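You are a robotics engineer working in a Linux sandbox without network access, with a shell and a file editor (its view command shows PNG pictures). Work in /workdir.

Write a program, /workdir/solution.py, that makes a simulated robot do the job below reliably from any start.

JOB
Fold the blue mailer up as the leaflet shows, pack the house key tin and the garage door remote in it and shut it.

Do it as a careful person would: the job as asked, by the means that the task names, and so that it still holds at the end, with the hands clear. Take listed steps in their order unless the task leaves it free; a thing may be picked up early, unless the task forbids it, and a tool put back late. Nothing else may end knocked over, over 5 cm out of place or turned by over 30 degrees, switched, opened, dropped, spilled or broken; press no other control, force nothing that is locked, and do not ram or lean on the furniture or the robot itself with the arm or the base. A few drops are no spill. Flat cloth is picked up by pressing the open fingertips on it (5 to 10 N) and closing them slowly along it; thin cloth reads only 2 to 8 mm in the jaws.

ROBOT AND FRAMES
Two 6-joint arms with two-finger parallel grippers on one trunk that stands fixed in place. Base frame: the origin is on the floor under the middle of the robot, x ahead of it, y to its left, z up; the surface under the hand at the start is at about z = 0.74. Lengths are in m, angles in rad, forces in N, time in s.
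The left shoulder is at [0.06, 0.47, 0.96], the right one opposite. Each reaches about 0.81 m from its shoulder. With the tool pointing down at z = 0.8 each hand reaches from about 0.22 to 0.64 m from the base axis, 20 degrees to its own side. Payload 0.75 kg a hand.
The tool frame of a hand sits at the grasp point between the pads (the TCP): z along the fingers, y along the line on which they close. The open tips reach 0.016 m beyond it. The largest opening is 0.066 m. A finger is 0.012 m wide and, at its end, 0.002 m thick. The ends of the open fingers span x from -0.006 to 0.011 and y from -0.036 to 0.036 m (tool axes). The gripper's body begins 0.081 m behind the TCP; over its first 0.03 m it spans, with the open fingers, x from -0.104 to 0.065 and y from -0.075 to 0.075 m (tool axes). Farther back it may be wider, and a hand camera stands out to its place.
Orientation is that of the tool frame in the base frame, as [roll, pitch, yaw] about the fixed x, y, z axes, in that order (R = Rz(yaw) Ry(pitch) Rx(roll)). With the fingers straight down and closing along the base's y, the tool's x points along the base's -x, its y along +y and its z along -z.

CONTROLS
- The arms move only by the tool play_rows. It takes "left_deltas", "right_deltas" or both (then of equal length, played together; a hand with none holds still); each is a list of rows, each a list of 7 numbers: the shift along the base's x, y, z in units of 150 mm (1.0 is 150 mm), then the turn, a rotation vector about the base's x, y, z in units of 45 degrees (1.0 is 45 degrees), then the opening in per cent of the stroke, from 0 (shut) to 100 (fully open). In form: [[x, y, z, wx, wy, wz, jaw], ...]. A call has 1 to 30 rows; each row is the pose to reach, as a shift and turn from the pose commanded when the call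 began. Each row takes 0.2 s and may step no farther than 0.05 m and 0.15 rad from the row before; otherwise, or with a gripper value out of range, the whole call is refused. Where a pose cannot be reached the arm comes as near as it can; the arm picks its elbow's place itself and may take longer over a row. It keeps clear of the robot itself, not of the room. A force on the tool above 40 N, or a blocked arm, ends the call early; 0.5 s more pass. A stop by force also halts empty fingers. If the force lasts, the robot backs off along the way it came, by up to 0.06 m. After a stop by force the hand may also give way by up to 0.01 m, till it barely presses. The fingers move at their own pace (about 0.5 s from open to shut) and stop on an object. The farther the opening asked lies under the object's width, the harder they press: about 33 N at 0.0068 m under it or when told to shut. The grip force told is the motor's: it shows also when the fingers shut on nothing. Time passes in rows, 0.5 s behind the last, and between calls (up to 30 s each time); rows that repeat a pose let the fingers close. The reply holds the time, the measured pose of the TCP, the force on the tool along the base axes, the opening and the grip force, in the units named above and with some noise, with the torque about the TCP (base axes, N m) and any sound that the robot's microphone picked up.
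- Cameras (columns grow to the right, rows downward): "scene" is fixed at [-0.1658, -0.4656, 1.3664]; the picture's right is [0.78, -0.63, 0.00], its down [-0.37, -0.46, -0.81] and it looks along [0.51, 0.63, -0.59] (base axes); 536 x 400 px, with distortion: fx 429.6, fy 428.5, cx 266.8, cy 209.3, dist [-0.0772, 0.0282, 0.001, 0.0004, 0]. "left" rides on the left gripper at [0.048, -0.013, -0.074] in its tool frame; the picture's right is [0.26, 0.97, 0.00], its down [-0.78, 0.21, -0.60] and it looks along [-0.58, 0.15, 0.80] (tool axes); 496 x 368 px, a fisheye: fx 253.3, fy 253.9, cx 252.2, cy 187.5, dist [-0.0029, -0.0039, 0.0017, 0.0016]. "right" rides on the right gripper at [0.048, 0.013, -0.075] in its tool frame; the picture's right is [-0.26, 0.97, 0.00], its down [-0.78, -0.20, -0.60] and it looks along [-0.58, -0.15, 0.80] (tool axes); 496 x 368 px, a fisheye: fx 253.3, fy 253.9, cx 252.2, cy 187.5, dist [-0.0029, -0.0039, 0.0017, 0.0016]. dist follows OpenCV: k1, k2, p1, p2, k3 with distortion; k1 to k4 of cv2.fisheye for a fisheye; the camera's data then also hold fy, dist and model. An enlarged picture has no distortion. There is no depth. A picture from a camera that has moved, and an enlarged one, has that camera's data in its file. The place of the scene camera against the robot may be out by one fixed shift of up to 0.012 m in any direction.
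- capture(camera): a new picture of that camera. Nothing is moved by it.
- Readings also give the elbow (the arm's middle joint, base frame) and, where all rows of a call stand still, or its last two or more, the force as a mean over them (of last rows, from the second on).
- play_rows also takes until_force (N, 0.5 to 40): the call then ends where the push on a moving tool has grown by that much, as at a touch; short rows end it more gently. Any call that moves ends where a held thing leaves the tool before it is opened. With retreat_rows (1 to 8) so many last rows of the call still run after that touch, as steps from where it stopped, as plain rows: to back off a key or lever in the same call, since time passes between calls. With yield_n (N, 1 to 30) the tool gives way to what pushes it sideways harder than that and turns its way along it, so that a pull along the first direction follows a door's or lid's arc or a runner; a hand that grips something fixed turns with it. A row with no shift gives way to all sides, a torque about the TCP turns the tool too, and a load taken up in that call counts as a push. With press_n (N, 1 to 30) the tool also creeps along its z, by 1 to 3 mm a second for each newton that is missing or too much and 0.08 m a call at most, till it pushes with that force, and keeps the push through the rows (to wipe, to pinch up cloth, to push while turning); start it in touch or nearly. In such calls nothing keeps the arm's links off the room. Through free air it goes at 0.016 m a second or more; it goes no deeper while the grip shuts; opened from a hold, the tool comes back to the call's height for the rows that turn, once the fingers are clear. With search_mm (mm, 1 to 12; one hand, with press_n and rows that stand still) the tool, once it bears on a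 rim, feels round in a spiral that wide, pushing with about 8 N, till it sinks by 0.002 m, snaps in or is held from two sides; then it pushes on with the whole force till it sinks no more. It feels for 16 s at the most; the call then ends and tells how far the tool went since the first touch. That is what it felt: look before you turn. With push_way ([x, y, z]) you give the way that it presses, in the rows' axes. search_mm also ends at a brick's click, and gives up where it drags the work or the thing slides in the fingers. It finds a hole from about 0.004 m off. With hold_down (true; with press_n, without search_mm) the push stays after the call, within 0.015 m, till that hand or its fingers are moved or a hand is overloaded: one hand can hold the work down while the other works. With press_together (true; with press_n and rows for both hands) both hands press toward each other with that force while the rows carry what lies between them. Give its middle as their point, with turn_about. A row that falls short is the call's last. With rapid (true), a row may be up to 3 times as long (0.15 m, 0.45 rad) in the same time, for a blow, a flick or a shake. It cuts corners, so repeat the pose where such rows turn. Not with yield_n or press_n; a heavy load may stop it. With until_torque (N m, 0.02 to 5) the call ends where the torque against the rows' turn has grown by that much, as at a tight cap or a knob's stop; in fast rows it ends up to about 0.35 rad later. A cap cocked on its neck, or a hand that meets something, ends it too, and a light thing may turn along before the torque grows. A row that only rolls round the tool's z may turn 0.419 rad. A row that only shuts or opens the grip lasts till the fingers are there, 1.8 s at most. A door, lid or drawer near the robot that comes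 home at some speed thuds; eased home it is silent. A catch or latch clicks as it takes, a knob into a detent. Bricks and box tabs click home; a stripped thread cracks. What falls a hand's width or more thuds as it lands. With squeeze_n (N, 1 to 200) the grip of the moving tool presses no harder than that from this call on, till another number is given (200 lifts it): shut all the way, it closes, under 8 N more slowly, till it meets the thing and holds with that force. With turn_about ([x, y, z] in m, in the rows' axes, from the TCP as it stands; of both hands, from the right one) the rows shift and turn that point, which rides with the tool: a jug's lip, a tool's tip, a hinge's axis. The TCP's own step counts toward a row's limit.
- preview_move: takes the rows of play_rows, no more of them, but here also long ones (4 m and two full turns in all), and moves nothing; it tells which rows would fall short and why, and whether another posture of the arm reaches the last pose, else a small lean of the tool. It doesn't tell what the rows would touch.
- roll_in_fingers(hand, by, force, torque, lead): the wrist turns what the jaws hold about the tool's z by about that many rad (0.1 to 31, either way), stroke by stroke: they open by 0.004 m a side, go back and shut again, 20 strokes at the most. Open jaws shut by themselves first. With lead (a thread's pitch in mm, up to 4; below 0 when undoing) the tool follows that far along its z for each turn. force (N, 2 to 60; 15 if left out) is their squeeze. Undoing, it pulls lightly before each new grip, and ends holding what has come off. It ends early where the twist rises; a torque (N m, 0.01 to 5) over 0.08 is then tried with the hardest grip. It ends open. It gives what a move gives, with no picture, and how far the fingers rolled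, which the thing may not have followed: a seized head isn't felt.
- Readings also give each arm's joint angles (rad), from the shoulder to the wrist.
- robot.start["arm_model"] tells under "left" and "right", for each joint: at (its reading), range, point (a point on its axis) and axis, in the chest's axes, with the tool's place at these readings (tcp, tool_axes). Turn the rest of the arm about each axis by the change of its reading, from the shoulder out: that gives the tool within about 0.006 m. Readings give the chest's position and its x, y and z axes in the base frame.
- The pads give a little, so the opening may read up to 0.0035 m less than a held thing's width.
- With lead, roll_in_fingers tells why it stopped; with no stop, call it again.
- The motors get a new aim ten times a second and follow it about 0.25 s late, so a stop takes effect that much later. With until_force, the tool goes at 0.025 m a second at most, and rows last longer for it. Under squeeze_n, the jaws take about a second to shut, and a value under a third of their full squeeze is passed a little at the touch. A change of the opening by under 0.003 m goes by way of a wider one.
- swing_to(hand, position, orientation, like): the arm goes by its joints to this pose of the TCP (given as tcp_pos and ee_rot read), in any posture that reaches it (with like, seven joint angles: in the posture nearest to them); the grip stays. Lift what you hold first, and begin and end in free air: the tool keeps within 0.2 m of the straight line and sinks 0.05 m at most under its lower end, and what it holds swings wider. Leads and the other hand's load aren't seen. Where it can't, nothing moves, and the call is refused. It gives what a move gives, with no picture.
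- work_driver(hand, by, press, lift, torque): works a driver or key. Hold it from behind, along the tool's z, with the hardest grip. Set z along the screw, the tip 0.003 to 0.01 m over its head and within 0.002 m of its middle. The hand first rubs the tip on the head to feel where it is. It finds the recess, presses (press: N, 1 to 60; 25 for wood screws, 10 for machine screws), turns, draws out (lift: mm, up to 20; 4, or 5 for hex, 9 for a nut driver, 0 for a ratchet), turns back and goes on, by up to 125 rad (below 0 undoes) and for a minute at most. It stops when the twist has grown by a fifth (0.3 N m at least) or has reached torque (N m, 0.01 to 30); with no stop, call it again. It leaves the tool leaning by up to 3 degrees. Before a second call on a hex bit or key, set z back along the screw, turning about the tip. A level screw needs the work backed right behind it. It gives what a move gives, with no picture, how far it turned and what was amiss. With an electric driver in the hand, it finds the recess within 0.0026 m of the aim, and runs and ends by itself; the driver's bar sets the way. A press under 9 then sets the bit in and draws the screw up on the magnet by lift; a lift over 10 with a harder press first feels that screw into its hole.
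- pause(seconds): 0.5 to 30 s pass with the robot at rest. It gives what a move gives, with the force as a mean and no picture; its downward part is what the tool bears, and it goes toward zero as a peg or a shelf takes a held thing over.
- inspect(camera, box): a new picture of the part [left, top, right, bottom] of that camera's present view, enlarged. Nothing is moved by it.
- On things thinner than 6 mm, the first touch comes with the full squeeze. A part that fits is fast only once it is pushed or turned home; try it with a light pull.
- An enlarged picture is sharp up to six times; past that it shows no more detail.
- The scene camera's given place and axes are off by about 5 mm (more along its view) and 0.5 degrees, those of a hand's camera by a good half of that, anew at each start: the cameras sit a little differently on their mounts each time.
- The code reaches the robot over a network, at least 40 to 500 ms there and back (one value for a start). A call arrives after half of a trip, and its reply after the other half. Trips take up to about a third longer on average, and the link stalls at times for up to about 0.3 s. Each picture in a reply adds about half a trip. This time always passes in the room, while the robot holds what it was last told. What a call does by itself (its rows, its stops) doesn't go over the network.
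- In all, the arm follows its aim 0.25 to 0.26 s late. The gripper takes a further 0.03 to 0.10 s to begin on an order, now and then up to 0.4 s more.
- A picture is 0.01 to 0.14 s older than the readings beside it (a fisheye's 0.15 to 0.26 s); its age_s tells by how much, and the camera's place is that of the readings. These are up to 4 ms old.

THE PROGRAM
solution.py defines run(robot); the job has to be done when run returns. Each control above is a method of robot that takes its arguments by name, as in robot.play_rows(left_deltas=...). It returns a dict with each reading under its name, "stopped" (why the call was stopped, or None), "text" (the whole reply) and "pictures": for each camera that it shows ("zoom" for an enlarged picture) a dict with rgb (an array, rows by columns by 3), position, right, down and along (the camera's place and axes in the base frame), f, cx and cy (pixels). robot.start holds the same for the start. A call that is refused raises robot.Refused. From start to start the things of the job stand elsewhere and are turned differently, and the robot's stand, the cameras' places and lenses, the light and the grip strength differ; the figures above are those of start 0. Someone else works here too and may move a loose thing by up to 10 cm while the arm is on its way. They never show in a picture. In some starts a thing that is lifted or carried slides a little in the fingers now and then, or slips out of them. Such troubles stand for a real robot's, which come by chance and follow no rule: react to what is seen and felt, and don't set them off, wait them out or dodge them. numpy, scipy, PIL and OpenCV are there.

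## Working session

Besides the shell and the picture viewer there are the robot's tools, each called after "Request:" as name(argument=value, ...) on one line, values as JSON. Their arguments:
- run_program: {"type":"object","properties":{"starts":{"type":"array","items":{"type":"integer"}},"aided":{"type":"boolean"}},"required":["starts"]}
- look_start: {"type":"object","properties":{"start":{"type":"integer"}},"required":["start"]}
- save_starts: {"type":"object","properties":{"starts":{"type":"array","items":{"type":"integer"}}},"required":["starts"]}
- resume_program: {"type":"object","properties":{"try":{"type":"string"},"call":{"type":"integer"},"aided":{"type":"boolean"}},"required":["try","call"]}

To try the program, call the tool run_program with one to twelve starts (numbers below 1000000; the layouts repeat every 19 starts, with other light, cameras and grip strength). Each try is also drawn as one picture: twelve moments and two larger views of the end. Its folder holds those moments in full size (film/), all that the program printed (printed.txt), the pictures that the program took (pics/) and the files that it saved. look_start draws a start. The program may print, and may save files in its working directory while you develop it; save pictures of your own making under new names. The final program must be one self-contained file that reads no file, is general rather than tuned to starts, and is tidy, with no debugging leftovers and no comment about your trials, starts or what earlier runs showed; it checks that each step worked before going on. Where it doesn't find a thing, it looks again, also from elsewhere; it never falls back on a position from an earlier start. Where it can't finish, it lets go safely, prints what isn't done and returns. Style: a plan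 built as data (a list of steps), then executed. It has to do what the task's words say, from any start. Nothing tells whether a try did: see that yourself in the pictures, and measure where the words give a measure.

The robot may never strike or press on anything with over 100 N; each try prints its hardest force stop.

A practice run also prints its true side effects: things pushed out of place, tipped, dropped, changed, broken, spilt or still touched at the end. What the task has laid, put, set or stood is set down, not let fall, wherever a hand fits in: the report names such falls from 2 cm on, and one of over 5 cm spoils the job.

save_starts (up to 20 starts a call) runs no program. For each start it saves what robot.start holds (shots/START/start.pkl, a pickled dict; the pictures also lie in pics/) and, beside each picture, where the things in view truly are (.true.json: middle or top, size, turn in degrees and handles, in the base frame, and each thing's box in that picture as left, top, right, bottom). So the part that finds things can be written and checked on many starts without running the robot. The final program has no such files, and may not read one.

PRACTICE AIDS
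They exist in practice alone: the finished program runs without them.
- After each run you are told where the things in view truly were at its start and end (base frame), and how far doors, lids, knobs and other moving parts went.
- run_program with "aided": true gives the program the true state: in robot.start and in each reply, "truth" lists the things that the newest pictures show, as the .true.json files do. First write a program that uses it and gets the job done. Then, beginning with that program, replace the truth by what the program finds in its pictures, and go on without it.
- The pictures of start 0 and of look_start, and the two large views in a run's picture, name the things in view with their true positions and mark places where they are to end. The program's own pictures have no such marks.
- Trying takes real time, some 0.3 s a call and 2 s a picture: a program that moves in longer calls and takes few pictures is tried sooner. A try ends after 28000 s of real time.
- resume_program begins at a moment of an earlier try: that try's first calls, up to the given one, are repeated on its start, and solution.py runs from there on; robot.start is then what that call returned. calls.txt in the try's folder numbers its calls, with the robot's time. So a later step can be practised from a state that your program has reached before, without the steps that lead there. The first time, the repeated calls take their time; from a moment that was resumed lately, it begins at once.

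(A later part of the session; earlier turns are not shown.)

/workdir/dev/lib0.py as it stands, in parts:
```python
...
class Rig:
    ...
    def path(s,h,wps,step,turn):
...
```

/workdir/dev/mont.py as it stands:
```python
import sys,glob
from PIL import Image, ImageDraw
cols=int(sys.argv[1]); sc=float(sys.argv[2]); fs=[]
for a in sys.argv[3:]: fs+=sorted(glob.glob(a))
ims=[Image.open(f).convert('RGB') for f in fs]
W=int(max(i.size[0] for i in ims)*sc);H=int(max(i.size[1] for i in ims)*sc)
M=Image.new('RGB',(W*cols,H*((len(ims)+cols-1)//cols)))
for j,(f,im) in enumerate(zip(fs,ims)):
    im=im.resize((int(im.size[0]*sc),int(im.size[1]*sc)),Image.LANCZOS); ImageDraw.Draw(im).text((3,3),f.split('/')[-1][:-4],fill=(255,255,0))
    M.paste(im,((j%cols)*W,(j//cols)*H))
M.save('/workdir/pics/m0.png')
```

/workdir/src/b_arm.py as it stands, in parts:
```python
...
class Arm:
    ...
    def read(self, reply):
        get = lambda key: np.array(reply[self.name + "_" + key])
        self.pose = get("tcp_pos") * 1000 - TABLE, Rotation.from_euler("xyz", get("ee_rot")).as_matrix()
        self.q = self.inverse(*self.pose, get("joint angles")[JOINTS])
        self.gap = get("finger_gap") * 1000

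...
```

```bash
cd /workdir && cat dev/over.py | head -150; python3 dev/mont.py 1 1 runs/082_start111/z459_lift_side.png runs/082_start111/z461_lift_side.png runs/082_start111/z463_lift_side.png; python3 -c "
from PIL import Image; print(Image.open('runs/082_start111/z463_lift_side.png').size)"
```

```text
# ---------------------------------------------------------------- development overlay
import re,pickle,json,sys,glob,copy,traceback
np.set_printoptions(precision=0,suppress=True,linewidth=200)
def tname(n): return n[12:].replace(' wall top',' top').replace(' wall','').replace('lid wing','wing').replace('tuck ','')
def short(n): return ''.join(w[0] for w in n.split()).upper() if ' ' in n else n
def caller():
    f=sys._getframe(2)
    while f.f_code.co_name in ('look','look_round','play','go','move','swing','together','jaws','press','take','pause','rise','touch_down','steer','see_lid','flap_is_in','ear_is_in'): f=f.f_back
    return f.f_code.co_name
class Spy:
    def __init__(s,r): s.r=r; s.n=0; s.start=r.start; s.Refused=r.Refused; s.truth={}; s.t=0
    def __getattr__(s,k):
        def call(**a):
            s.n+=1; s.last=k; r=getattr(s.r,k)(**a); s.t=r.get('t',s.t)
            for t in r.get('truth') or []: s.truth[t['name']]=t
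            for w in ('click','thud','crack'):
                if w in r.get('text',''): LOG('   sound #%d %s'%(s.n,w))
            if r.get('stopped'): LOG('   stop #%d %s'%(s.n,r['stopped'][:110]))
            return r
        return call
class Stop(Exception): pass
def LOG(*a): print(*a,file=open('dev.txt','a'))
class Dev(Job):
    def lag(s,h): return s.at(h)-s.planned(h)
    gauge=np.zeros(3); k=0; dry=False
    def take(s,r):
        Job.take(s,r)
        if not s.dry: open('log.txt','a').write(json.dumps(dict(n=s.robot.n,by=caller(),**{h:dict(at=list(s.at(h).round(1)),lag=list(s.lag(h).round(1)),F=list((s.frame.R.T@np.array(r[h+'_ft_force'])).round()),gap=round(a.gap,1),grip=r.get(h+'_finger_force'),q=list(np.degrees(a.q).round(1))) for h,a in s.arms.items()}),default=float)+'\n')
        if not s.dry and caller() in EACH and s.robot.last=='play_rows':
            who=caller(); s.zoom(who,RAD)
            if who in HANDPICS: s.keep('pic_'+who,[Job.picture(s,h) for h in HANDS],state=dict(s.state)); LOG('   v%d tilt'%s.k,s.true().get('tilt'))
        return r
    def true(s):
        T={tname(n):t['now'] for n,t in s.robot.truth.items() if 'now' in t and 'mailer' in n}; t=s.robot.truth.get('blue mailer')
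        if t: T.update(x=t['centre'][0]*1000+s.gauge[0],y=t['centre'][1]*1000+s.gauge[1],yaw=wrap(t['yaw']+90)+s.gauge[2],tilt=t['tilt'])
        return T
    def picture(s,hand):
        v=Job.picture(s,hand); s.views=getattr(s,'views',[])[-3:]+[v]; return v
    def keep(s,tag,views,**more):
        s.k+=1; pickle.dump(dict(views=[(v.arm.name,v.q,v.lens) for v in views],cal={h:(a.bias,a.mount) for h,a in s.arms.items()},truth=s.true(),things=dict(s.robot.truth),**more),open('v%03d_%s.pkl'%(s.k,tag),'wb'))
    def look(s,movers=(),target=(0,0,30),folds=None,cameras=HANDS,tilted=False,instead=()):
        s.who=caller(); s.robot.truth={}
        if s.dry:
            s.seen=dict(left=0,right=0)
            s.state.update({n:a for n,(a,_) in (folds or {}).items()},z=12*tilted,roll=0,pitch=0)
            if movers: s.swing({h:[s.outlook(h,target)] for h in movers},WORLD)
            return 0
        return Job.look(s,movers,target,folds,cameras,tilted,instead)
    def survey(s):
        if s.dry: s.aside(*HANDS); return s.believe(dict(zip(('x','y','yaw'),s.robot.r.place)))
        Job.survey(s); T=s.true()
        if 'x' in T: s.gauge=np.array([s.state[k]-T[k] for k in ('x','y','yaw')])
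        LOG('gauge',s.gauge,*[np.degrees(a.bias) for a in s.arms.values()])
    def see_thing(s,hand,name,middle,reach):
        if s.dry and 20<reach<50: s.flipflop=getattr(s,'flipflop',0)+1; return (s.frame.world((2,0,19)),s.frame.yaw+90) if s.flipflop%3==0 else None
        if s.dry: return (vec(443,358,16),157) if name==TIN else (vec(381,-262,16),-5)
        s.robot.truth={}; r=Job.see_thing(s,hand,name,middle,reach); t=s.robot.truth.get(name); s.keep('thing',s.views[-1:],name=name,middle=middle,reach=reach)
        LOG('#%d v%d'%(s.robot.n,s.k),name[:5],r and (s.frame.local(r[0])[:2] if 20<reach<50 else r[0][:2]),r and t and ('err',r[0][:2]-np.array(t['centre'][:2])*1000-s.gauge[:2],round(wrap(np.degrees(0)+r[1]-t['yaw'])),'tilt',t['tilt'])); return r
    def in_hand(s,name):
        if s.dry: return vec(0,0,5)
        s.robot.truth={}; r=Job.in_hand(s,name); t=s.robot.truth.get(name); s.keep('held',s.views[-1:],name=name); tip,R=s.arms[s.fetcher[name]].tip()
        LOG('#%d v%d held'%(s.robot.n,s.k),r,t and ('true',(np.array(t['centre'])*1000-TABLE+s.gauge*(1,1,0)-tip)@R+(0,0,8),t['tilt'])); return r
    def zoom(s,tag,rad=150):
        if s.dry or not ZOOM: return
        c=s.robot.start['pictures']['scene']; P=(s.frame.world((20,0,50))+TABLE)/1000-c['position']; d=P@np.array([c['right'],c['down'],c['along']]).T
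        uv=d[:2]/d[2]*c['f']+(c['cx'],c['cy']); k=c['f']*rad/1000/np.linalg.norm(P); s.robot.truth={}
        r=s.robot.inspect(camera='scene',box=[int(x) for x in (max(0,uv[0]-k*1.33),max(0,uv[1]-k),min(536,uv[0]+k*1.33),min(400,uv[1]+k))])
        cv2.imwrite('z%03d_%s.png'%(s.robot.n,tag),r['pictures']['zoom']['rgb'][...,::-1]); T=s.true()
        new={k:v for k,v in T.items() if k in PANELS and abs(v-getattr(s,'told',{}).get(k,0))>2.5}; s.told={**getattr(s,'told',{}),**new}
        if new or not tag in EACH: LOG('#%d TRUE %s'%(s.robot.n,tag),' '.join('%s=%.0f'%(short(k),v) for k,v in sorted(new.items())))
_fit=fit_mailer
def fit_mailer(views,expected,spreads):
    st=_fit(views,expected,spreads); s=JOB; T=s.true(); s.keep(s.who,views,expected=dict(expected),spreads=spreads,state=st)
    big=lambda k:k in T and abs(st[k]-T[k])>(3 if k in ('x','y') else 1.5 if k=='yaw' else 5)
    LOG('#%d v%d %s m%.2f'%(s.robot.n,s.k,s.who,misfit(views,st)),' '.join('%s%.0f'%(short(k)+'=' if k not in ('x','y','yaw') else '',st[k])+('(%.0f)'%T[k] if big(k) else '') for k in spreads if spreads[k]>=5 or big(k) and abs(st[k]-T[k])>8))
    return st
_ear,_edge=ear_angle,front_edge_shows
def ear_angle(view,state,name):
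    if JOB.dry: return state[name]
    a=_ear(view,state,name); LOG('   ear',a,'true %.0f'%JOB.true().get(name,0)); return a
def front_edge_shows(view,frame):
    if JOB.dry: return True
    a=_edge(view,frame); LOG('   edge shows',a); return a
import os
VAR=int((re.findall(r'start(\d+)',os.getcwd()) or [0])[-1])
ENDS=(4,5,7,8,9,10,13,14,15,16); ONCE=(); EACH=(); ZOOM=True; RAD=110; HANDPICS=(); RESUME=None; STOP=99
_run=run
def wrapped(i,step):
    def f(job,*a):
        if not job.dry:
            job.pause(0.5); job.at_step=i
            pickle.dump((job.robot.n,job.robot.start,{k:v for k,v in job.__dict__.items() if k not in ('robot','arms','views','frame','seen')},{h:x.__dict__ for h,x in job.arms.items()}),open('s%02d.pkl'%i,'wb'))
            LOG('== %d %s #%d t%.0f'%(i,step.__name__,job.robot.n,job.robot.t))
        else: print('==',i,step.__name__)
        try: getattr(job,step.__name__)(*a)
        except Exception as e:
            LOG('!!',repr(e)[:160],[(x.name,x.lineno) for x in traceback.extract_tb(e.__traceback__)][1:4]); job.zoom('fail%d'%i)
            if i in ONCE and not job.dry: job.withdraw(); raise Stop()
            raise
        if i in ENDS: job.zoom('end%d'%i)
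    return f
def run(robot):
    global JOB,Job_,PLAN
    spy=Spy(robot); first=0; dry=type(robot).__name__=='Mock'
    if RESUME and not dry:
        first=RESUME[1]; spy.n,spy.start,d,arms=pickle.load(open(glob.glob('/workdir/runs/%s/s%02d.pkl'%RESUME)[0],'rb'))
    JOB=Dev(spy); JOB.dry=dry
    if dry: robot.dry=JOB; JOB.dry_setup=robot.setup(JOB,globals())
    elif RESUME:
        JOB.__dict__.update(d); JOB.believe({})
        for h,a in JOB.arms.items(): a.__dict__.update(arms[h])
    PLAN=[(t,wrapped(i,f),*a) for i,(t,f,*a) in enumerate(PLAN)][first:STOP]
    _run.__globals__['make_job']=lambda r:JOB
    src=_run.__code__.replace(co_names=tuple('make_job' if n=='Job' else n for n in _run.__code__.co_names))
    try: type(_run)(src,globals())(spy)
    except Stop: pass
    if not dry: print('t',spy.t)
(536, 396)
```

View /workdir/pics/m0.png

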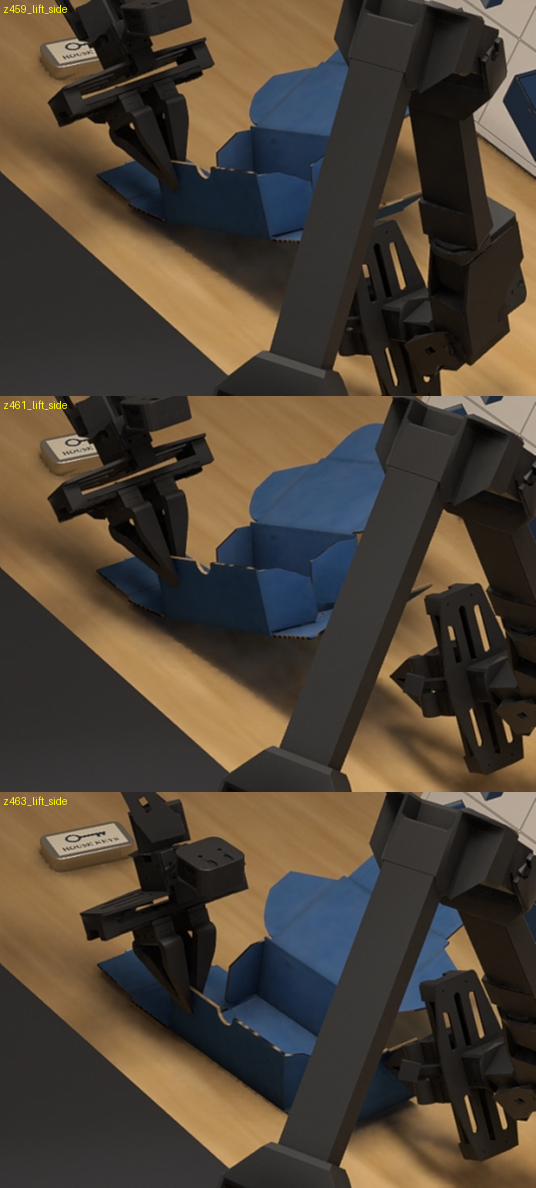

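```bash
cd /workdir && python3 - <<'E'
import glob,pickle,re,sys
sys.path.insert(0,'.')
for run in sorted(glob.glob('runs/0[678]*_start*')):
    try: L=open(run+'/dev.txt').read().split('\n')
    except: continue
    out=[];cur=None
    for l in L:
        m=re.match(r'== (\d+)',l)
        if m: cur=int(m.group(1))
        m=re.match(r'\s+ear (\d+) true (\d+)',l)
        if m and cur in (5,6,7,8): out.append('%d:%s/%s'%(cur,m.group(1),m.group(2)))
        if l.startswith('!!') and cur in (9,10): out.append('FAIL%d'%cur)
    if out and '/0' not in ' '.join(out): print(run[5:],' '.join(out))
E
```

```text
065_start11 FAIL9
066_start1 FAIL9 FAIL9 FAIL9
066_start11 FAIL9 FAIL9 FAIL9
066_start16 FAIL9 FAIL9 FAIL9
066_start7 FAIL9 FAIL9 FAIL9
067_start2 FAIL9 FAIL9 FAIL9
068_start16 FAIL10 FAIL10
068_start5 FAIL10 FAIL10
069_start10 5:100/99 6:80/75 7:104/99 8:76/75
069_start12 5:100/99 6:76/76 7:104/99 8:76/76
069_start15 5:100/100 6:76/76 7:100/99 8:76/77
069_start17 5:104/99 6:84/78 7:104/99 8:76/74
069_start18 5:104/100 6:80/77 7:104/100 8:76/77
069_start3 5:104/99 6:76/74 7:36/99 7:104/102 8:76/74
069_start6 5:104/99 6:52/54 6:80/73 7:112/99 8:80/76
069_start8 5:104/99 6:76/74 7:100/99 8:76/76
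070_start19 5:100/99 6:76/75 7:104/99 8:80/76
070_start20 5:100/99 6:80/74 7:104/99 8:76/75
070_start21 5:100/100 6:80/76 7:104/99 8:76/77
070_start23 5:100/99 6:76/75 7:104/99 8:76/76
070_start24 5:100/100 6:76/77 7:104/99 8:76/76
070_start26 5:100/99 6:76/76 7:108/99 8:80/78
070_start28 5:100/99 6:72/74 7:100/99 8:76/77
070_start32 5:104/99 6:72/73 7:108/99 8:80/77
070_start33 5:104/99 6:84/75
070_start35 5:100/99 6:72/75 7:104/99 8:80/77
071_start38 5:100/99 6:76/76 7:104/99 8:76/77
071_start39 5:100/99 6:76/74 7:104/99 8:76/76
071_start40 5:100/99 6:76/76 7:104/99 8:76/77
071_start41 5:100/99 6:76/77 7:100/99 8:76/77 FAIL10
071_start42 5:96/96 6:76/77 7:104/100 8:76/76
071_start43 5:100/99 6:72/75 7:104/99 8:76/76
071_start45 5:104/99 6:76/76 7:108/100 8:76/76
071_start47 5:100/99 6:80/75 7:104/99 8:76/76
072_start43 5:100/99 6:76/76 7:104/99 8:76/77
072_start44 5:100/99 6:76/75 7:108/99 8:76/77
072_start46 5:104/99 6:76/74 7:104/99 8:76/76
072_start48 5:100/99 6:76/74 7:104/99 8:76/77
072_start49 5:104/99 6:72/74 7:104/99 8:76/76
072_start50 5:100/100 6:4/5 6:76/77 7:108/100 8:80/78
072_start51 5:104/99 6:76/76 7:104/100 8:76/77
072_start52 5:100/99 6:76/77 7:100/99 8:76/75
072_start53 5:104/100 6:76/76 7:104/100 8:76/77
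072_start54 5:104/100 6:76/78 7:104/100 8:76/78
072_start55 5:104/99 6:76/74 7:104/100 8:76/76
072_start56 5:100/99 6:76/76 7:100/99 8:76/77
073_start57 5:100/99 6:76/77 7:100/99 8:76/76
073_start58 5:100/99 6:80/77 7:104/99 8:76/76
073_start59 5:100/99 6:76/75 7:104/99 8:76/76
073_start60 5:64/62 5:100/99 6:76/77 7:104/99 8:76/75
073_start61 5:100/99 6:76/77 7:104/99 8:76/77
073_start62 5:100/99 6:72/76 7:104/99 8:76/76
073_start63 5:100/100 6:76/76 7:108/100 8:80/78
073_start64 5:100/99 6:76/77 7:100/99 8:72/76
073_start65 5:104/100 6:76/77 7:100/100 8:76/77
073_start66 5:60/61 5:100/100 6:56/55 6:72/75 7:104/99 8:76/76
073_start67 5:100/99 6:76/76 7:104/99 8:76/76
073_start68 5:104/100 6:56/55 6:72/73 7:108/100 8:76/78
075_start44 5:32/36 5:100/99 6:72/76 7:104/99 8:80/78
075_start63 5:100/100 6:76/78 7:104/100 8:80/79
075_start68 5:100/100 6:76/77 7:108/100 8:76/79
075_start69 5:100/99 6:76/77 7:108/99 8:76/77
075_start70 5:96/99 6:76/77 7:108/99 8:80/78
075_start74 5:100/99 6:76/77 7:108/100 8:76/76
075_start75 5:100/100 6:80/78 7:104/99 8:76/76
075_start76 5:100/99 6:76/78 7:104/99 8:80/79
075_start81 5:100/100 6:76/76 7:104/100 8:80/78
075_start82 5:104/99 6:80/78 7:36/34 7:60/54 7:104/99 8:76/76
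075_start83 5:100/99 6:80/78 7:108/99 8:76/76
075_start84 5:104/99 6:76/76 7:108/99 8:76/78
076_start44 5:100/100
077_start44 5:100/100 6:72/78 7:108/100 8:80/80
077_start69 5:104/100 6:76/78 7:108/100 8:76/76
077_start70 5:104/100 6:84/80 7:108/100 8:80/80
077_start74 5:100/99 6:72/75 7:104/99 8:76/78
077_start75 5:104/100 6:80/80 7:108/100 8:76/78
077_start76 5:104/100 6:72/76 7:108/99 8:80/79
077_start81 5:100/100 6:80/80 7:108/100 8:80/80
077_start82 5:104/99 6:76/78 7:100/100 8:76/78
077_start83 5:104/99 6:80/79 7:104/100 8:80/79
077_start85 5:100/100 6:76/80 7:100/100 8:80/80
077_start86 5:104/100 6:84/82 7:108/100 8:76/79
077_start87 5:100/100 6:80/77 7:104/100 8:80/79
080_start100 5:100/99 6:76/74 7:100/99 8:76/78
080_start101 5:104/100 6:80/76 7:104/100 8:80/79
080_start102 5:104/99 6:76/77 7:104/99 8:76/77
080_start103 5:100/99 6:80/79 7:108/99 8:76/76
080_start104 5:100/100 6:72/76 7:104/100 8:76/78
080_start105 5:100/99 6:72/75 7:104/99 8:76/76
080_start106 5:104/99 6:76/74 7:44/99 7:112/102 8:80/78
080_start107 5:104/100 6:76/77 7:104/100 8:76/78
080_start108 5:104/99 6:76/75 7:112/99 8:76/76
080_start109 5:104/100 6:80/80 7:104/100 8:76/77
080_start110 5:104/100 6:76/78 7:104/99 8:76/76
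080_start111 5:100/99 6:76/76 7:108/99 8:80/78 FAIL9 FAIL9 FAIL9 FAIL9
081_start111 FAIL9
082_start111 FAIL9 FAIL9 FAIL9 FAIL9 FAIL9
```

```bash
cd /workdir && sed -n 1,199p src/a_geom.py
```

```text
"""Folds the mailer, packs the tin and the remote in it and shuts it.

The hand cameras find the flat blank, which also serves to calibrate both arms. A model of the mailer is fitted
to new pictures round each step. Card springs back, so each crease is folded well past the angle that it is to
keep. The steps are listed in PLAN at the end of this file.
"""
from contextlib import suppress

import cv2
import numpy as np
from scipy.ndimage import map_coordinates
from scipy.spatial.transform import Rotation

# Lengths are in mm and angles in degrees, except for joint angles (rad).
# World: the robot's base frame with z = 0 on the table.
# Mailer frame: origin under the middle of its base, u toward the lid, v to the left.
TABLE = np.array([0.0, 0.0, 740.0])
HANDS = ("left", "right")
SIDE = {"left": 1, "right": -1}
OTHER = {"left": "right", "right": "left"}
UP = np.array([0.0, 0.0, 1.0])


class Trouble(Exception):
    """A step did not work."""


# ---------------------------------------------------------------- geometry

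def vec(*x):
    return np.array(x, float)


def heading(az):
    return vec(np.cos(np.radians(az)), np.sin(np.radians(az)), 0)


def rodrigues(w):
    return cv2.Rodrigues(np.asarray(w, float))[0]


def rotvec(R):
    return Rotation.from_matrix(R).as_rotvec()


def spin(axis, angle):
    return rodrigues(np.asarray(axis, float) * np.radians(angle))


def rz(angle):
    return spin((0, 0, 1), angle)


def wrap(angle):
    return (angle + 180) % 360 - 180


def tool(face, *leans):
    """Fingers down, hand camera on the side `face`; each (azimuth, angle) leans the tips that way."""
    R = rz(face) @ np.diag([1.0, -1.0, -1.0])
    for az, angle in leans:
        R = spin(heading(az - 90), angle) @ R
    return R


def astride(tip, R, way, gap):
    """Where the middle between the fingertips is when the finger that closes along `way` is at `tip`."""
    return np.asarray(tip, float) + R[:, 1] * np.sign(R[:, 1] @ way) * gap / 2


# ---------------------------------------------------------------- the mailer

def mirrored(half):
    return half + [(u, -v) for u, v in half[::-1] if v]


def build_panels():
    """name: (parent, a point on its crease, the azimuth in which it lies from there, outline on the flat blank)"""
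    panels = {
        "base": (None, (0, 0), 0, mirrored([(-46.5, 83.2), (46.5, 83.2)])),
        "front": ("base", (-46.5, 0), 180, mirrored(
            [(-93, 0), (-94.5, 5.5), (-98.5, 9.5), (-104.3, 11), (-104.3, 80.8), (-46.5, 80.8)])),
        "back": ("base", (46.5, 0), 0, mirrored([(46.5, 80.8), (104.4, 80.8)])),
        "lid": ("back", (104.4, 0), 0, mirrored([(104.4, 72), (194.4, 72)])),
        "flap": ("lid", (194.4, 0), 0, mirrored(
            [(194.4, 67.3), (223.7, 67.3), (232, 65.4), (239.6, 61), (244.3, 53.7), (246, 45.5)])),
    }
    ear = [(102.3, 80.8), (101, 97.5), (86.5, 122.2), (53.5, 122.2), (49.7, 118), (49.7, 80.8)]
    sides = {
        "front ear": ("front", 80.8, [(-u, v) for u, v in ear]),
        "back ear": ("back", 80.8, ear),
        "outer": ("base", 83.2, [(-48, 83.2), (-48, 141.5), (48, 141.5), (48, 83.2)]),
        "top": ("%s outer", 141.5, [(-44.2, 141.5), (-44, 148.2), (44, 148.2), (44.2, 141.5)]),
        "inner": ("%s top", 148.2, [(-44, 148.2), (-41, 204), (41, 204), (44, 148.2)]),
        "wing": ("lid", 72, [(107.3, 72), (108.3, 80.7), (111.3, 88), (117, 96.4), (125, 104.7), (134, 113),
                             (144.7, 120.8), (170, 120.8), (187.3, 72)]),
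    }
    for side, s in (("left", 1), ("right", -1)):
        for name, (parent, crease, outline) in sides.items():
            panels[side + " " + name] = (parent.replace("%s", side), (0, s * crease), 90 * s,
                                         [(u, s * v) for u, v in outline])
    return panels


PANELS = build_panels()
CARD = 3.0


def panel_poses(folds):
    """For each panel the turn and shift that take it from the flat blank to its folded place."""
    poses = {"base": (np.eye(3), np.zeros(3))}
    for name, (parent, point, az, _) in PANELS.items():
        if parent:
            R, t = poses[parent]
            E, pivot = spin(heading(az - 90), folds.get(name, 0.0)), vec(*point, CARD / 2)
            poses[name] = (R @ E, t + R @ (pivot - E @ pivot))
    return poses


def tilt_of(state):
    return rodrigues(np.radians([state.get("roll", 0), state.get("pitch", 0), 0]))


def on_panel(name, u, v, folds, z=0.0):
    """Where a point of the flat blank is when it is folded."""
    R, t = panel_poses(folds)[name]
    return R @ vec(u, v, z) + t


def edge_grip(u, v, az, side):
    """A tip pose that pinches the flat blank: fingers along the azimuth, the tool's y up (side 1) or down (-1)."""
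    return vec(u, v, CARD / 2), np.c_[np.cross(UP * side, heading(az)), UP * side, heading(az)]


def folded(name, pose, folds):
    """Where a pose that rides on a panel of the flat blank is when it is folded."""
    R, t = panel_poses(folds)[name]
    return R @ pose[0] + t, R @ pose[1]


def unfolded(name, pose, folds):
    R, t = panel_poses(folds)[name]
    return R.T @ (pose[0] - t), R.T @ pose[1]


def swung(pose, pivot, axis, angle):
    E = spin(axis, angle)
    return pivot + E @ (pose[0] - pivot), E @ pose[1]


def rolled(pose, angle, rim):
    """A pose that rides on the mailer when that is rolled about a line along u, `rim` from its middle."""
    return swung(pose, vec(0, -np.sign(angle) * rim, 0), (1, 0, 0), angle)


def backed(pose, distance):
    return pose[0] - pose[1][:, 2] * distance, pose[1]


def on_arc(name, radius, angle, along):
    """The point of a panel at `radius` from its crease and `along` it, when only that crease is folded."""
    _, point, az, _ = PANELS[name]
    out, a = heading(az), np.radians(angle)
    return vec(*point, CARD / 2) + np.abs(heading(az + 90)) * along + radius * (out * np.cos(a) + vec(0, 0, np.sin(a)))


class Frame:
    """A place and turn on the table."""

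    def __init__(self, x=0.0, y=0.0, yaw=0.0):
        self.origin, self.yaw, self.R = vec(x, y, 0), float(yaw), rz(yaw)

    def world(self, p):
        return np.asarray(p, float) @ self.R.T + self.origin

    def local(self, p):
        return (np.asarray(p, float) - self.origin) @ self.R

    def near(self, other, distance, turn):
        return np.linalg.norm(self.origin - other.origin) < distance and abs(wrap(self.yaw - other.yaw)) < turn

    def carried(self, pose, goal, share):
        """A pose in this frame after riding with it `share` of the way to `goal`."""
        on_way = Frame(*(self.origin + (goal.origin - self.origin) * share)[:2],
                       self.yaw + wrap(goal.yaw - self.yaw) * share)
        return self.local(on_way.world(pose[0])), self.R.T @ on_way.R @ pose[1]


WORLD = Frame()


def hooked(name, radius, angle, along, R, lap):
    """Where a fingertip is that reaches `lap` under the edge of a panel, whichever of the two touches the other."""
    edge = on_arc(name, radius, angle, along)
    inward = (on_arc(name, 0, angle, along) - edge) / radius
    outside = (on_arc(name, radius, angle - 1, along) - edge) / np.radians(radius)
    finger = R[:, 2] / np.hypot(R[:, 2] @ inward, R[:, 2] @ outside)
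    return edge + outside * (CARD / 2 + lap * max(0, finger @ outside)) \
        + inward * lap * (finger @ inward if finger @ outside > 0 else 1)
```

```bash
cd /workdir && awk '/^== 8/,0' runs/080_start111/dev.txt | cut -c1-200 | head -50; cat dev/lg.py; grep -n "fold_side\|lift_side" runs/080_start111/log.txt | head -20 | cut -c1-30
```

```text
== 8 fold_ear #252 t455
#261 v31 fold_ear m0.01 376 23 5 RBE=108(99)
   ear 80 true 78
== 9 fold_side #262 t474
#291 v32 fold_side m0.12 381 18 6 RFE=90(61) RBE=90(80) RO=92(0)
#291 v33 fold_side m0.06 381 18 6 RFE=88(61) RBE=89(80) RO=-0 RI=135
!! Trouble('the right tab has not clicked home') [('fold_side', 1139), ('require', 774)]
#292 TRUE fail9 back=86 front=90 LBE=99 LFE=74 lid=-57 RBE=80 RFE=61
== 9 fold_side #298 t543
#302 v34 hold m0.08 381 17 6 RFE=88(61) RBE=89(80) RT=38(1)
#306 v35 hold m0.06 380 17 6 RFE=88(61) RBE=89(80)
#316 v36 hold m0.06 379 26 5 RFE=88(61) RBE=89(80)
#345 v37 fold_side m0.12 375 26 5 RFE=90(68) RBE=90(99) RO=91(4)
#345 v38 fold_side m0.06 375 26 5 RFE=90(68) RBE=89(99) RO=2 RI=134
!! Trouble('the right tab has not clicked home') [('fold_side', 1139), ('require', 774)]
#346 TRUE fail9 back=79 RBE=99 RFE=68 RO=4
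== 9 fold_side #352 t631
#356 v39 hold m0.10 375 25 5 RFE=90(68) RBE=90(99) RT=38(21) RI=134(-2)
#360 v40 hold m0.08 375 25 5 RFE=90(68) RBE=89(99) RI=134(-2)
#370 v41 hold m0.07 378 21 6 RFE=90(68) RBE=89(99)
#399 v42 fold_side m0.12 380 21 6 RFE=90(64) RBE=90(80) RO=91(4)
#399 v43 fold_side m0.06 380 21 6 RFE=87(64) RBE=89(80) RO=4 RI=135
!! Trouble('the right tab has not clicked home') [('fold_side', 1139), ('require', 774)]
#400 TRUE fail9 back=85 RBE=80 RFE=64
== 9 fold_side #406 t719
#410 v44 hold m0.09 379 19 6 RFE=87(64) RBE=89(80) RI=135(-1)
#414 v45 hold m0.07 379 19 6 RFE=87(64) RBE=89(80)
#424 v46 hold m0.07 377 26 5 RFE=87(64) RBE=89(80)
#453 v47 fold_side m0.12 377 26 5 RFE=90(61) RBE=90(80) RO=91(4)
#453 v48 fold_side m0.06 377 26 5 RFE=88(61) RBE=89(80) RO=4 RI=135
!! Trouble('the right tab has not clicked home') [('fold_side', 1139), ('require', 774)]
#454 TRUE fail9 RFE=61
"""lg.py RUN a b [hand]: the per-call log"""
import sys,json,glob
run,a,b=sys.argv[1],int(sys.argv[2]),int(sys.argv[3]); hs=sys.argv[4:] or ['left','right']
f=lambda x:' '.join('%.0f'%v for v in x)
for l in open(glob.glob('/workdir/runs/%s/log.txt'%run)[0]):
    d=json.loads(l)
    if a<=d['n']<=b: print(d['n'],d['by'],*['| %s %s lag %s F %s g%.1f'%(h[0],f(d[h]['at']),f(d[h]['lag']),f(d[h]['F']),d[h]['gap']) for h in hs])
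202:{"n": 263, "by": "lift_sid
203:{"n": 264, "by": "lift_sid
204:{"n": 265, "by": "lift_sid
205:{"n": 266, "by": "lift_sid
206:{"n": 267, "by": "lift_sid
207:{"n": 268, "by": "fold_sid
208:{"n": 269, "by": "fold_sid
223:{"n": 284, "by": "fold_sid
224:{"n": 285, "by": "fold_sid
225:{"n": 286, "by": "fold_sid
226:{"n": 287, "by": "fold_sid
227:{"n": 288, "by": "fold_sid
228:{"n": 289, "by": "fold_sid
247:{"n": 317, "by": "lift_sid
248:{"n": 318, "by": "lift_sid
249:{"n": 319, "by": "lift_sid
250:{"n": 320, "by": "lift_sid
251:{"n": 321, "by": "lift_sid
252:{"n": 322, "by": "fold_sid
253:{"n": 323, "by": "fold_sid
```

```bash
cd /workdir && cat src/b_arm.py
```

```text
# ---------------------------------------------------------------- the arms

JOINTS = [0, 1, 3, 4, 5, 6]
PLAY = np.radians([0.27, 1.1, 0.5, 0.4, 0.35, 0.3])   # how far friction keeps each joint behind its aim
TIP = 16.0
WIDE = 66.0
DOWN = [0, 0, -1]
FLIP = np.radians([[15, -5, 122, -90, bend, 48] for bend in (22, -22)])   # the left wrist, either side of straight


def camera_pose(picture):
    axes = np.array([picture[key] for key in ("right", "down", "along")]).T
    return np.array(picture["position"]) * 1000 - TABLE, Rotation.from_matrix(axes).as_matrix()


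class Arm:
    """One arm: q is read, `plan` is where it should be, `aim` is what it was told, `bias` the encoders' error."""

    def __init__(self, name, start):
        model, chest = start["arm_model"][name], np.array(start["chest position"])
        self.name = name
        self.rest = np.array(model["at"])[JOINTS]
        self.limits = np.array(model["range"])[JOINTS]
        self.points = (np.array(model["point"])[JOINTS] + chest) * 1000 - TABLE
        self.axes = np.array([a / np.linalg.norm(a) for a in np.array(model["axis"])[JOINTS]])
        self.tcp = (np.array(model["tcp"]) + chest) * 1000 - TABLE
        self.tool = Rotation.from_matrix(np.array(model["tool_axes"]).T).as_matrix()
        self.bias, self.mount = np.zeros(6), np.zeros(6)
        self.flipped = False
        self.read(start)
        (p, R), (eye, axes) = self.pose, camera_pose(start["pictures"][name])
        self.seat = R.T @ (eye - p), R.T @ axes
        self.plan, self.aim, self.jaw = self.q.copy(), self.q.copy(), min(WIDE, self.gap)

    def read(self, reply):
        get = lambda key: np.array(reply[self.name + "_" + key])
        self.pose = get("tcp_pos") * 1000 - TABLE, Rotation.from_euler("xyz", get("ee_rot")).as_matrix()
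        self.q = self.inverse(*self.pose, get("joint angles")[JOINTS])
        self.gap = get("finger_gap") * 1000

    def chain(self, q):
        R, t, axes, points = np.eye(3), np.zeros(3), [], []
        for axis, point, turn in zip(self.axes, self.points, q - self.rest):
            axes.append(R @ axis)
            points.append(R @ point + t)
            E = rodrigues(axis * turn)
            t, R = t + R @ (point - E @ point), R @ E
        return R @ self.tcp + t, R @ self.tool, np.array(axes), np.array(points)

    def forward(self, q):
        return self.chain(q)[:2]

    def inverse(self, p, R, seed):
        q = np.array(seed, float)
        for _ in range(60):
            at, turn, axes, points = self.chain(q)
            J = np.r_[np.cross(axes, at - points).T / 1000, axes.T]
            error = np.r_[(p - at) / 1000, rotvec(R @ turn.T)]
            step = np.linalg.solve(J.T @ J + 1e-5 * np.eye(6), J.T @ error)
            q += step / max(1, abs(step).max() / 0.3)
            if abs(step).max() < 1e-5:
                break
        return q

    def tip(self, q=None):
        """The true place of the middle between the fingertips, and the tool's true axes."""
        p, R = self.forward((self.q if q is None else q) + self.bias)
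        return p + R[:, 2] * TIP, R

    def solve(self, p, R, seed=None):
        """Joint readings for a tip pose: near `seed`, or else in the usual posture."""
        if seed is not None:
            q = self.inverse(p - R[:, 2] * TIP, R, seed + self.bias)
        else:
            way = p - R[:, 2] * 200 - self.points[0]
            waist = np.arctan2(way[1], way[0]) * self.axes[0, 2]
            q = self.inverse(p - R[:, 2] * TIP, R, vec(waist, 0.6, 1.3, 0, 0.9, 0))
            if (q[4] < 0) != self.flipped:
                q[3:] = q[3] + np.pi, -q[4], q[5] + np.pi
            q = (q + np.pi) % (2 * np.pi) - np.pi
        q = q - self.bias
        if np.linalg.norm(self.tip(q)[0] - p) > 0.5 or (q < self.limits[:, 0] + 0.02).any() \
                or (q > self.limits[:, 1] - 0.02).any():
            raise Trouble("the %s hand cannot reach %s (joints %s)" % (self.name, p.round(), np.degrees(q).round()))
        return q

    def reaches(self, p, R):
        with suppress(Trouble):
            return self.solve(p, R)[2] > 0.1

    def row(self, origin, aim):
        p, R = self.forward(aim)
        row = [*(p - origin[0]) / 150, *rotvec(R @ origin[1].T) / (np.pi / 4), min(100, self.jaw / WIDE * 100)]
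        return [float(x) for x in row]

    def halt(self):
        self.plan, self.aim = self.q.copy(), self.q.copy()

    def line(self, frame, waypoints, step, turn, start=None):
        """Rows (joints, opening) along straight lines through (tip, axes, opening); None keeps a value."""
        (q, jaw), rows = start or (self.plan, self.jaw), []
        p, R = self.tip(q)
        for waypoint in waypoints:
            to, axes, opening = (*waypoint, None, None)[:3]
            p1 = p if to is None else frame.world(to)
            R1 = R if axes is None else frame.R @ axes
            jaw1 = jaw if opening is None else opening
            w = rotvec(R1 @ R.T)
            n = max(1, int(np.ceil(max(np.linalg.norm(p1 - p) / step, np.degrees(np.linalg.norm(w)) / turn))))
            for k in np.arange(1, n + 1) / n:
                q = self.solve(p + (p1 - p) * k, rodrigues(w * k) @ R, q)
                rows.append((q, jaw + (jaw1 - jaw) * k))
            p, R, jaw = p1, R1, jaw1
        return rows

    def swing(self, start, goal, jaw):
        """Rows that go by the joints from `start` to `goal`."""
        for n in range(1, 200):
            path = [start + (goal - start) * k / n for k in range(n + 1)]
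            poses = [self.forward(q) for q in path]
            if all(np.linalg.norm(b[0] - a[0]) < 32 and np.linalg.norm(rotvec(b[1] @ a[1].T)) < 0.11
                   for a, b in zip(poses, poses[1:])):
                return [(q, jaw) for q in path[1:]]


class Hands:
    """Moves both arms, leading each joint by its play."""

    def __init__(self, robot):
        self.robot = robot
        self.arms = {hand: Arm(hand, robot.start) for hand in HANDS}
        self.frame = WORLD
        self.clicked = False

    def take(self, reply):
        self.clicked |= "click" in reply["text"]
        for arm in self.arms.values():
            arm.read(reply)
        return reply

    def play(self, paths, wait=0, free=False, lead=6, **options):
        """Plays rows for one or both arms. After a `free` move the arms are taken to be where they were planned."""
        count = max(len(rows) for rows in paths.values()) + wait
        first = 0
        while first < count:
            deltas = {}
            for hand, rows in paths.items():
                arm = self.arms[hand]
                origin = arm.forward(arm.aim)
                deltas[hand + "_deltas"] = []
                for k in range(first, min(count, first + 24)):
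                    q, arm.jaw = rows[min(k, len(rows) - 1)]
                    shift = np.clip((q - arm.plan) * lead, -0.7 * PLAY, 0.7 * PLAY)
                    arm.aim = q + np.clip(arm.aim - arm.plan + shift, -PLAY, PLAY)
                    arm.plan = q
                    deltas[hand + "_deltas"].append(arm.row(origin, arm.aim))
            reply = self.take(self.robot.play_rows(**deltas, **options))
            if not reply["stopped"]:
                first += 24
                continue
            for hand in paths:
                self.arms[hand].halt()
            if "left the tool" not in reply["stopped"]:
                raise Trouble(reply["stopped"])
            off = lambda k: sum(abs(rows[min(k, len(rows) - 1)][0] - self.arms[hand].q).max()
                                for hand, rows in paths.items())
            first = min(range(first + 1, first + 25), key=off)
        if free:
            for hand in paths:
                arm = self.arms[hand]
                arm.aim, arm.plan = arm.aim + arm.q - arm.plan, arm.q.copy()

    def go(self, ways, step=20, turn=5, **options):
        """ways: {hand: waypoints in the mailer's frame}"""
        self.play({hand: self.arms[hand].line(self.frame, w, step, turn) for hand, w in ways.items()}, **options)

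    def move(self, hand, *waypoints, **options):
        self.go({hand: waypoints}, **options)

    def steer(self, hand, holder, waypoints, **options):
        """Passes the waypoints against the card's spring: what the tip falls short of one is added to the next."""
        rest, lead = self.at(holder), np.zeros(3)
        for p, *others in waypoints:
            self.move(hand, (p + lead, *others), **options)
            lead = np.clip(lead + p + self.at(holder) - rest - self.at(hand), -14, 14)
        return lead

    def together(self, stops, step, turn):
        """Both hands pass each stop, {hand: waypoint}, at the same moment."""
        paths = {hand: [] for hand in stops[0]}
        for stop in stops:
            fine = {hand: self.arms[hand].line(self.frame, [w], step / 3, turn / 3, *paths[hand][-1:])
                    for hand, w in stop.items()}
            count = -(-max(len(rows) for rows in fine.values()) // 3)
            for hand, rows in fine.items():
                paths[hand] += [rows[-(-k * len(rows) // count) - 1] for k in range(1, count + 1)]
        self.play(paths)

    def swing(self, poses, frame=None, **options):
        """poses: {hand: tip poses (tip, axes, opening) in free air, taken in turn}"""
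        frame = frame or self.frame
        paths = {}
        for hand, stops in poses.items():
            arm, rows = self.arms[hand], []
            for p, R, jaw in stops:
                rows += arm.swing(rows[-1][0] if rows else arm.plan, arm.solve(frame.world(p), frame.R @ R), jaw)
            paths[hand] = rows
        self.play(paths, free=True, **options)

    def take_up_play(self, hand, way, count):
        """Slowly leads the joints for a move along `way`, without moving yet."""
        arm = self.arms[hand]
        p, R = arm.tip(arm.plan)
        ahead = arm.solve(p + self.frame.R @ way, R, arm.plan)
        lead = np.clip(arm.aim - arm.plan + 6 * (ahead - arm.plan), -PLAY, PLAY)
        aims = np.linspace(arm.aim, arm.plan + lead, count + 1)[1:]
        origin = arm.forward(arm.aim)
        reply = self.take(self.robot.play_rows(**{hand + "_deltas": [arm.row(origin, aim) for aim in aims]}))
        arm.aim = aims[-1]
        if reply["stopped"]:
            arm.halt()
            raise Trouble(reply["stopped"])

    def press(self, hands, force, rows=7, **options):
        self.go({hand: [(None,)] for hand in hands}, wait=rows, press_n=force, push_way=DOWN, free=True, **options)

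    def jaws(self, hand, opening, wait=2):
        self.move(hand, (None, None, opening), wait=wait)

    def flip(self, flipped):
        """Takes the left wrist over to the given one of its two postures, high over the table."""
        arm = self.arms["left"]
        if arm.flipped != flipped:
            start, goal = FLIP if flipped else FLIP[::-1]
            self.play({"left": arm.swing(arm.plan, start, arm.jaw)}, free=True)
            p, R = arm.forward(goal)
            self.take(self.robot.swing_to(hand="left", position=((p + TABLE) / 1000).tolist(),
                                          orientation=Rotation.from_matrix(R).as_euler("xyz").tolist(),
                                          like=np.insert(goal, 2, 0).tolist()))
            arm.flipped, arm.aim, arm.plan = flipped, goal.copy(), arm.q.copy()

    def at(self, hand):
        return self.frame.local(self.arms[hand].tip()[0])

    def planned_pose(self, hand):
        p, R = self.arms[hand].tip(self.arms[hand].plan)
        return self.frame.local(p), self.frame.R.T @ R

    def planned(self, hand):
        return self.planned_pose(hand)[0]

    def pose(self, hand):
        return self.at(hand), self.frame.R.T @ self.arms[hand].tip()[1]

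    def pause(self, seconds):
        self.take(self.robot.pause(seconds=seconds))
```

```bash
cd /workdir && python3 - <<'E'
import glob,json
f=lambda x:' '.join('%3.0f'%v for v in x)
for run in sorted(glob.glob('runs/080_start*'))+sorted(glob.glob('runs/075_start*'))[:6]+['runs/071_start41']:
    L=[json.loads(l) for l in open(run+'/log.txt')]
    idx=[i for i,d in enumerate(L) if d['by']=='lift_side']
    for j in range(0,len(idx),5):
        i=idx[j]
        h='right' if L[i+3]['right']['at'][1]<-140 and abs(L[i+3]['right']['at'][2]-62)<10 else 'left'; o='left' if h=='right' else 'right'
        if j>5 and '111' not in run: continue
        print(run[5:].ljust(13),h[0],'hold0',f(L[i][o]['at']),'g%.1f'%L[i][o]['gap'],'| rolled lag',f(L[i+1][o]['lag']),'| unroll: holder lag',f(L[i+4][o]['lag']),'F',f(L[i+4][o]['F']),'hand lag',f(L[i+4][h]['lag']),'F',f(L[i+4][h]['F']),'| next',f(L[i+5][o]['lag']),'/',f(L[i+5][h]['lag']))
E
```

```text
080_start100  r hold0 -47  47  35 g1.9 | rolled lag   1  -1   0 | unroll: holder lag   0  -1   0 F  -3   5   5 hand lag  -2  -0  -5 F  -3  -1   0 | next   1  -1   0 /  -1  -3  -6
080_start100  l hold0 -46 -48  34 g1.6 | rolled lag   2  -0   2 | unroll: holder lag   1   1   0 F  -2  -4   3 hand lag  -2  -1  -5 F  -3   2  -1 | next   1   1  -1 /   0   2  -6
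080_start101  r hold0 -47  46  34 g2.3 | rolled lag   2  -0  -1 | unroll: holder lag   1  -0  -0 F  -3   5   3 hand lag  -4   0  -7 F  -3  -1  -0 | next   2  -1  -0 /  -0  -2  -5
080_start101  l hold0 -46 -46  34 g2.1 | rolled lag   1   1   2 | unroll: holder lag  -1   1   3 F  -3  -6   4 hand lag  -1   0  -6 F  -1   1  -3 | next  -1   1   0 /  -1   3  -4
080_start102  r hold0 -47  47  34 g1.7 | rolled lag   1  -1  -0 | unroll: holder lag   1  -1   1 F  -1   4   2 hand lag  -3   1  -8 F  -1  -2   0 | next   1  -1   0 /  -1  -2  -7
080_start102  l hold0 -46 -48  35 g1.9 | rolled lag   2  -0   2 | unroll: holder lag   1  -1   1 F  -2  -6   3 hand lag  -3  -0  -6 F  -2   1  -2 | next   1  -0  -0 /  -0   2  -4
080_start103  r hold0 -45  47  36 g1.7 | rolled lag   1  -0   2 | unroll: holder lag   1  -0   1 F  -1   3   3 hand lag  -3   0  -4 F  -3  -2  -0 | next   1  -0  -0 /  -0  -3  -4
080_start103  l hold0 -48 -48  36 g1.9 | rolled lag   1   2   4 | unroll: holder lag   0   1   1 F  -2  -6   3 hand lag  -3   0  -5 F  -2   1  -0 | next  -0   1  -1 /  -0   3  -5
080_start104  r hold0 -46  46  34 g2.0 | rolled lag   2   1   1 | unroll: holder lag   1   1  -0 F  -3   4   5 hand lag  -4   1  -7 F  -2  -1  -0 | next   1   1  -1 /  -1  -1  -6
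080_start104  l hold0 -45 -47  34 g2.1 | rolled lag   3  -0   2 | unroll: holder lag   2   2   1 F  -3  -4   4 hand lag  -2  -0  -5 F  -1  -0  -3 | next   1   2  -1 /  -1   1  -6
080_start105  r hold0 -46  47  34 g1.7 | rolled lag   2  -1  -0 | unroll: holder lag   1  -0   0 F  -2   5   3 hand lag  -4   2  -4 F  -4  -2   0 | next   1  -0  -0 /  -1  -1  -5
080_start105  l hold0 -47 -47  35 g1.9 | rolled lag   2   1   2 | unroll: holder lag   1   2   1 F  -2  -3   2 hand lag  -3  -2  -6 F  -3   1   1 | next   0   2  -0 /   0   2  -5
080_start106  r hold0 -48  48  35 g1.7 | rolled lag  -1  -0  -1 | unroll: holder lag  -0  -1   0 F  -2   5   3 hand lag  -4   0  -6 F  -2  -2  -0 | next  -0  -2  -0 /  -1  -2  -4
080_start106  l hold0 -46 -48  36 g1.6 | rolled lag   2   1   2 | unroll: holder lag   1   2   2 F  -2  -4   2 hand lag  -3  -0  -7 F  -1   0  -1 | next   2   1   0 /  -0   2  -4
080_start107  r hold0 -47  48  35 g1.6 | rolled lag   2  -0   1 | unroll: holder lag   3   0  -0 F  -2   5   5 hand lag  -3   0  -4 F  -2  -3  -1 | next   3  -0   0 /  -1  -3  -5
080_start107  l hold0 -47 -48  34 g1.7 | rolled lag   2   1   2 | unroll: holder lag   1   2   1 F  -1  -5   2 hand lag  -4   0  -6 F  -3   2   0 | next   1   2  -0 /  -1   3  -7
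080_start108  r hold0 -48  49  35 g1.8 | rolled lag   3  -1  -0 | unroll: holder lag   3  -1   2 F  -3   4   2 hand lag  -3   1  -6 F  -2  -1  -2 | next   3  -1   0 /  -1  -1  -5
080_start108  l hold0 -45 -45  34 g1.8 | rolled lag   2   0   1 | unroll: holder lag  -0  -0   0 F  -3  -5   3 hand lag  -2  -0  -8 F  -1   1  -2 | next   1  -0  -0 /   0   1  -5
080_start109  r hold0 -47  46  36 g1.8 | rolled lag  -0  -2  -0 | unroll: holder lag  -0  -0  -0 F  -3   6   6 hand lag  -2  -1  -7 F  -1  -1  -2 | next  -0  -1  -0 /  -0  -2  -5
080_start109  l hold0 -47 -48  37 g2.0 | rolled lag   0  -1  -1 | unroll: holder lag   1   0  -0 F  -1  -5   1 hand lag  -2  -0  -4 F  -4   1  -0 | next   1   1  -1 /   0   2  -6
080_start110  r hold0 -47  47  36 g1.6 | rolled lag   2  -1   2 | unroll: holder lag   1  -1   0 F  -3   6   5 hand lag  -2   0  -6 F  -3  -1  -1 | next   1  -2  -0 /   0  -1  -5
080_start110  l hold0 -47 -48  34 g1.7 | rolled lag   2   1   3 | unroll: holder lag   1   2   2 F  -1  -3   2 hand lag  -2   1  -4 F  -3   1  -1 | next   0   2   0 /  -0   4  -6
080_start111  r hold0 -48  45  35 g1.8 | rolled lag   2  -0  -0 | unroll: holder lag   3  -3   8 F  -4   8  12 hand lag  -2   1  -6 F  -2   0  -2 | next   4  -4   8 /  -2  -2  -7
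080_start111  r hold0 -49  48  34 g1.8 | rolled lag  -1  -1   3 | unroll: holder lag  -3  -0   4 F  -4   8   6 hand lag  -0  -2  -8 F  -0  -3  -0 | next  -2  -1   3 /  -1  -2  -8
080_start111  r hold0 -48  48  34 g1.8 | rolled lag   2  -1   0 | unroll: holder lag  -0  -1   0 F  -2   5   2 hand lag  -4   0  -8 F  -2  -1  -3 | next  -0  -1  -0 /  -3  -2  -7
080_start111  r hold0 -48  47  34 g1.7 | rolled lag  -1   0   0 | unroll: holder lag  -2   1   1 F  -3   4   3 hand lag  -3   1  -5 F  -4  -3   1 | next  -2  -0  -0 /  -2  -1  -8
075_start44   r hold0 -48  48  33 g2.0 | rolled lag   1  -0  -0 | unroll: holder lag   1  -0   1 F  -2   4   2 hand lag  -3  -0  -6 F  -0  -2  -2 | next   1  -1  -0 /  -1  -2  -4
075_start44   l hold0 -46 -46  35 g2.1 | rolled lag   2   1   1 | unroll: holder lag   1   2   3 F  -3  -5   4 hand lag  -4  -0  -7 F  -2  -0  -1 | next   1   2  -0 /  -1   2  -4
075_start63   r hold0 -48  46  36 g1.9 | rolled lag   4  -0  -2 | unroll: holder lag   2   0   1 F  -2   5   3 hand lag  -4  -0  -6 F  -2  -1  -0 | next   2  -1   1 /  -0  -2  -4
075_start63   l hold0 -46 -49  34 g1.5 | rolled lag   3   1   4 | unroll: holder lag   1  -0   1 F  -2  -4   2 hand lag  -2  -2  -6 F  -3   0   0 | next   1  -0   0 /  -0   2  -4
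075_start68   r hold0 -47  48  35 g2.0 | rolled lag   1  -0  -0 | unroll: holder lag   1  -2   1 F  -2   4   2 hand lag  -4  -0  -4 F  -3  -2   0 | next   1  -2  -0 /  -2  -2  -4
075_start68   l hold0 -47 -47  36 g1.7 | rolled lag   3   0   1 | unroll: holder lag   2   2   0 F  -1  -5   3 hand lag  -1   0  -4 F  -3   2   0 | next   2   2  -1 /   1   2  -4
075_start69   r hold0 -46  46  35 g1.9 | rolled lag   0   1  -0 | unroll: holder lag   0   1  -0 F  -4   6   6 hand lag  -3  -0  -4 F  -0  -1  -1 | next   1   0  -0 /  -1  -2  -4
075_start69   l hold0 -47 -46  35 g1.9 | rolled lag   3   1   3 | unroll: holder lag   1   2   0 F  -1  -3   3 hand lag  -3   1  -2 F  -5   1   1 | next   1   2  -1 /  -2   3  -5
075_start70   r hold0 -47  49  33 g2.0 | rolled lag   3   2   0 | unroll: holder lag   3   2   0 F  -2   3   2 hand lag   1   1  -5 F  -2  -1  -0 | next   3   1  -0 /   2  -1  -4
075_start70   l hold0 -46 -47  34 g2.0 | rolled lag   1   1   2 | unroll: holder lag  -2   0   2 F  -3  -6   4 hand lag  -2   2  -7 F  -1   1   0 | next  -0   0   0 /  -1   3  -3
075_start74   r hold0 -47  47  36 g2.0 | rolled lag   1  -2  -1 | unroll: holder lag   2  -1   1 F  -2   3   2 hand lag  -2   0  -8 F  -3  -2  -2 | next   1  -2   0 /  -0  -1  -4
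075_start74   l hold0 -46 -47  36 g1.6 | rolled lag   2   1   2 | unroll: holder lag   0   1   2 F  -2  -5   2 hand lag  -4   0  -8 F  -2   1  -2 | next   0   1  -0 /  -0   2  -5
071_start41   r hold0 -46  48  33 g1.9 | rolled lag   2   1  -1 | unroll: holder lag   3  -1   1 F  -2   4   2 hand lag  -4  -1  -6 F  -0  -1  -0 | next   3  -1   0 /  -1  -3  -6
071_start41   l hold0 -47 -45  37 g2.0 | rolled lag   2   0   1 | unroll: holder lag   0   3   2 F  -2  -5   2 hand lag  -4  -0  -7 F  -3   1  -0 | next   0   3  -0 /  -0   2  -6
```

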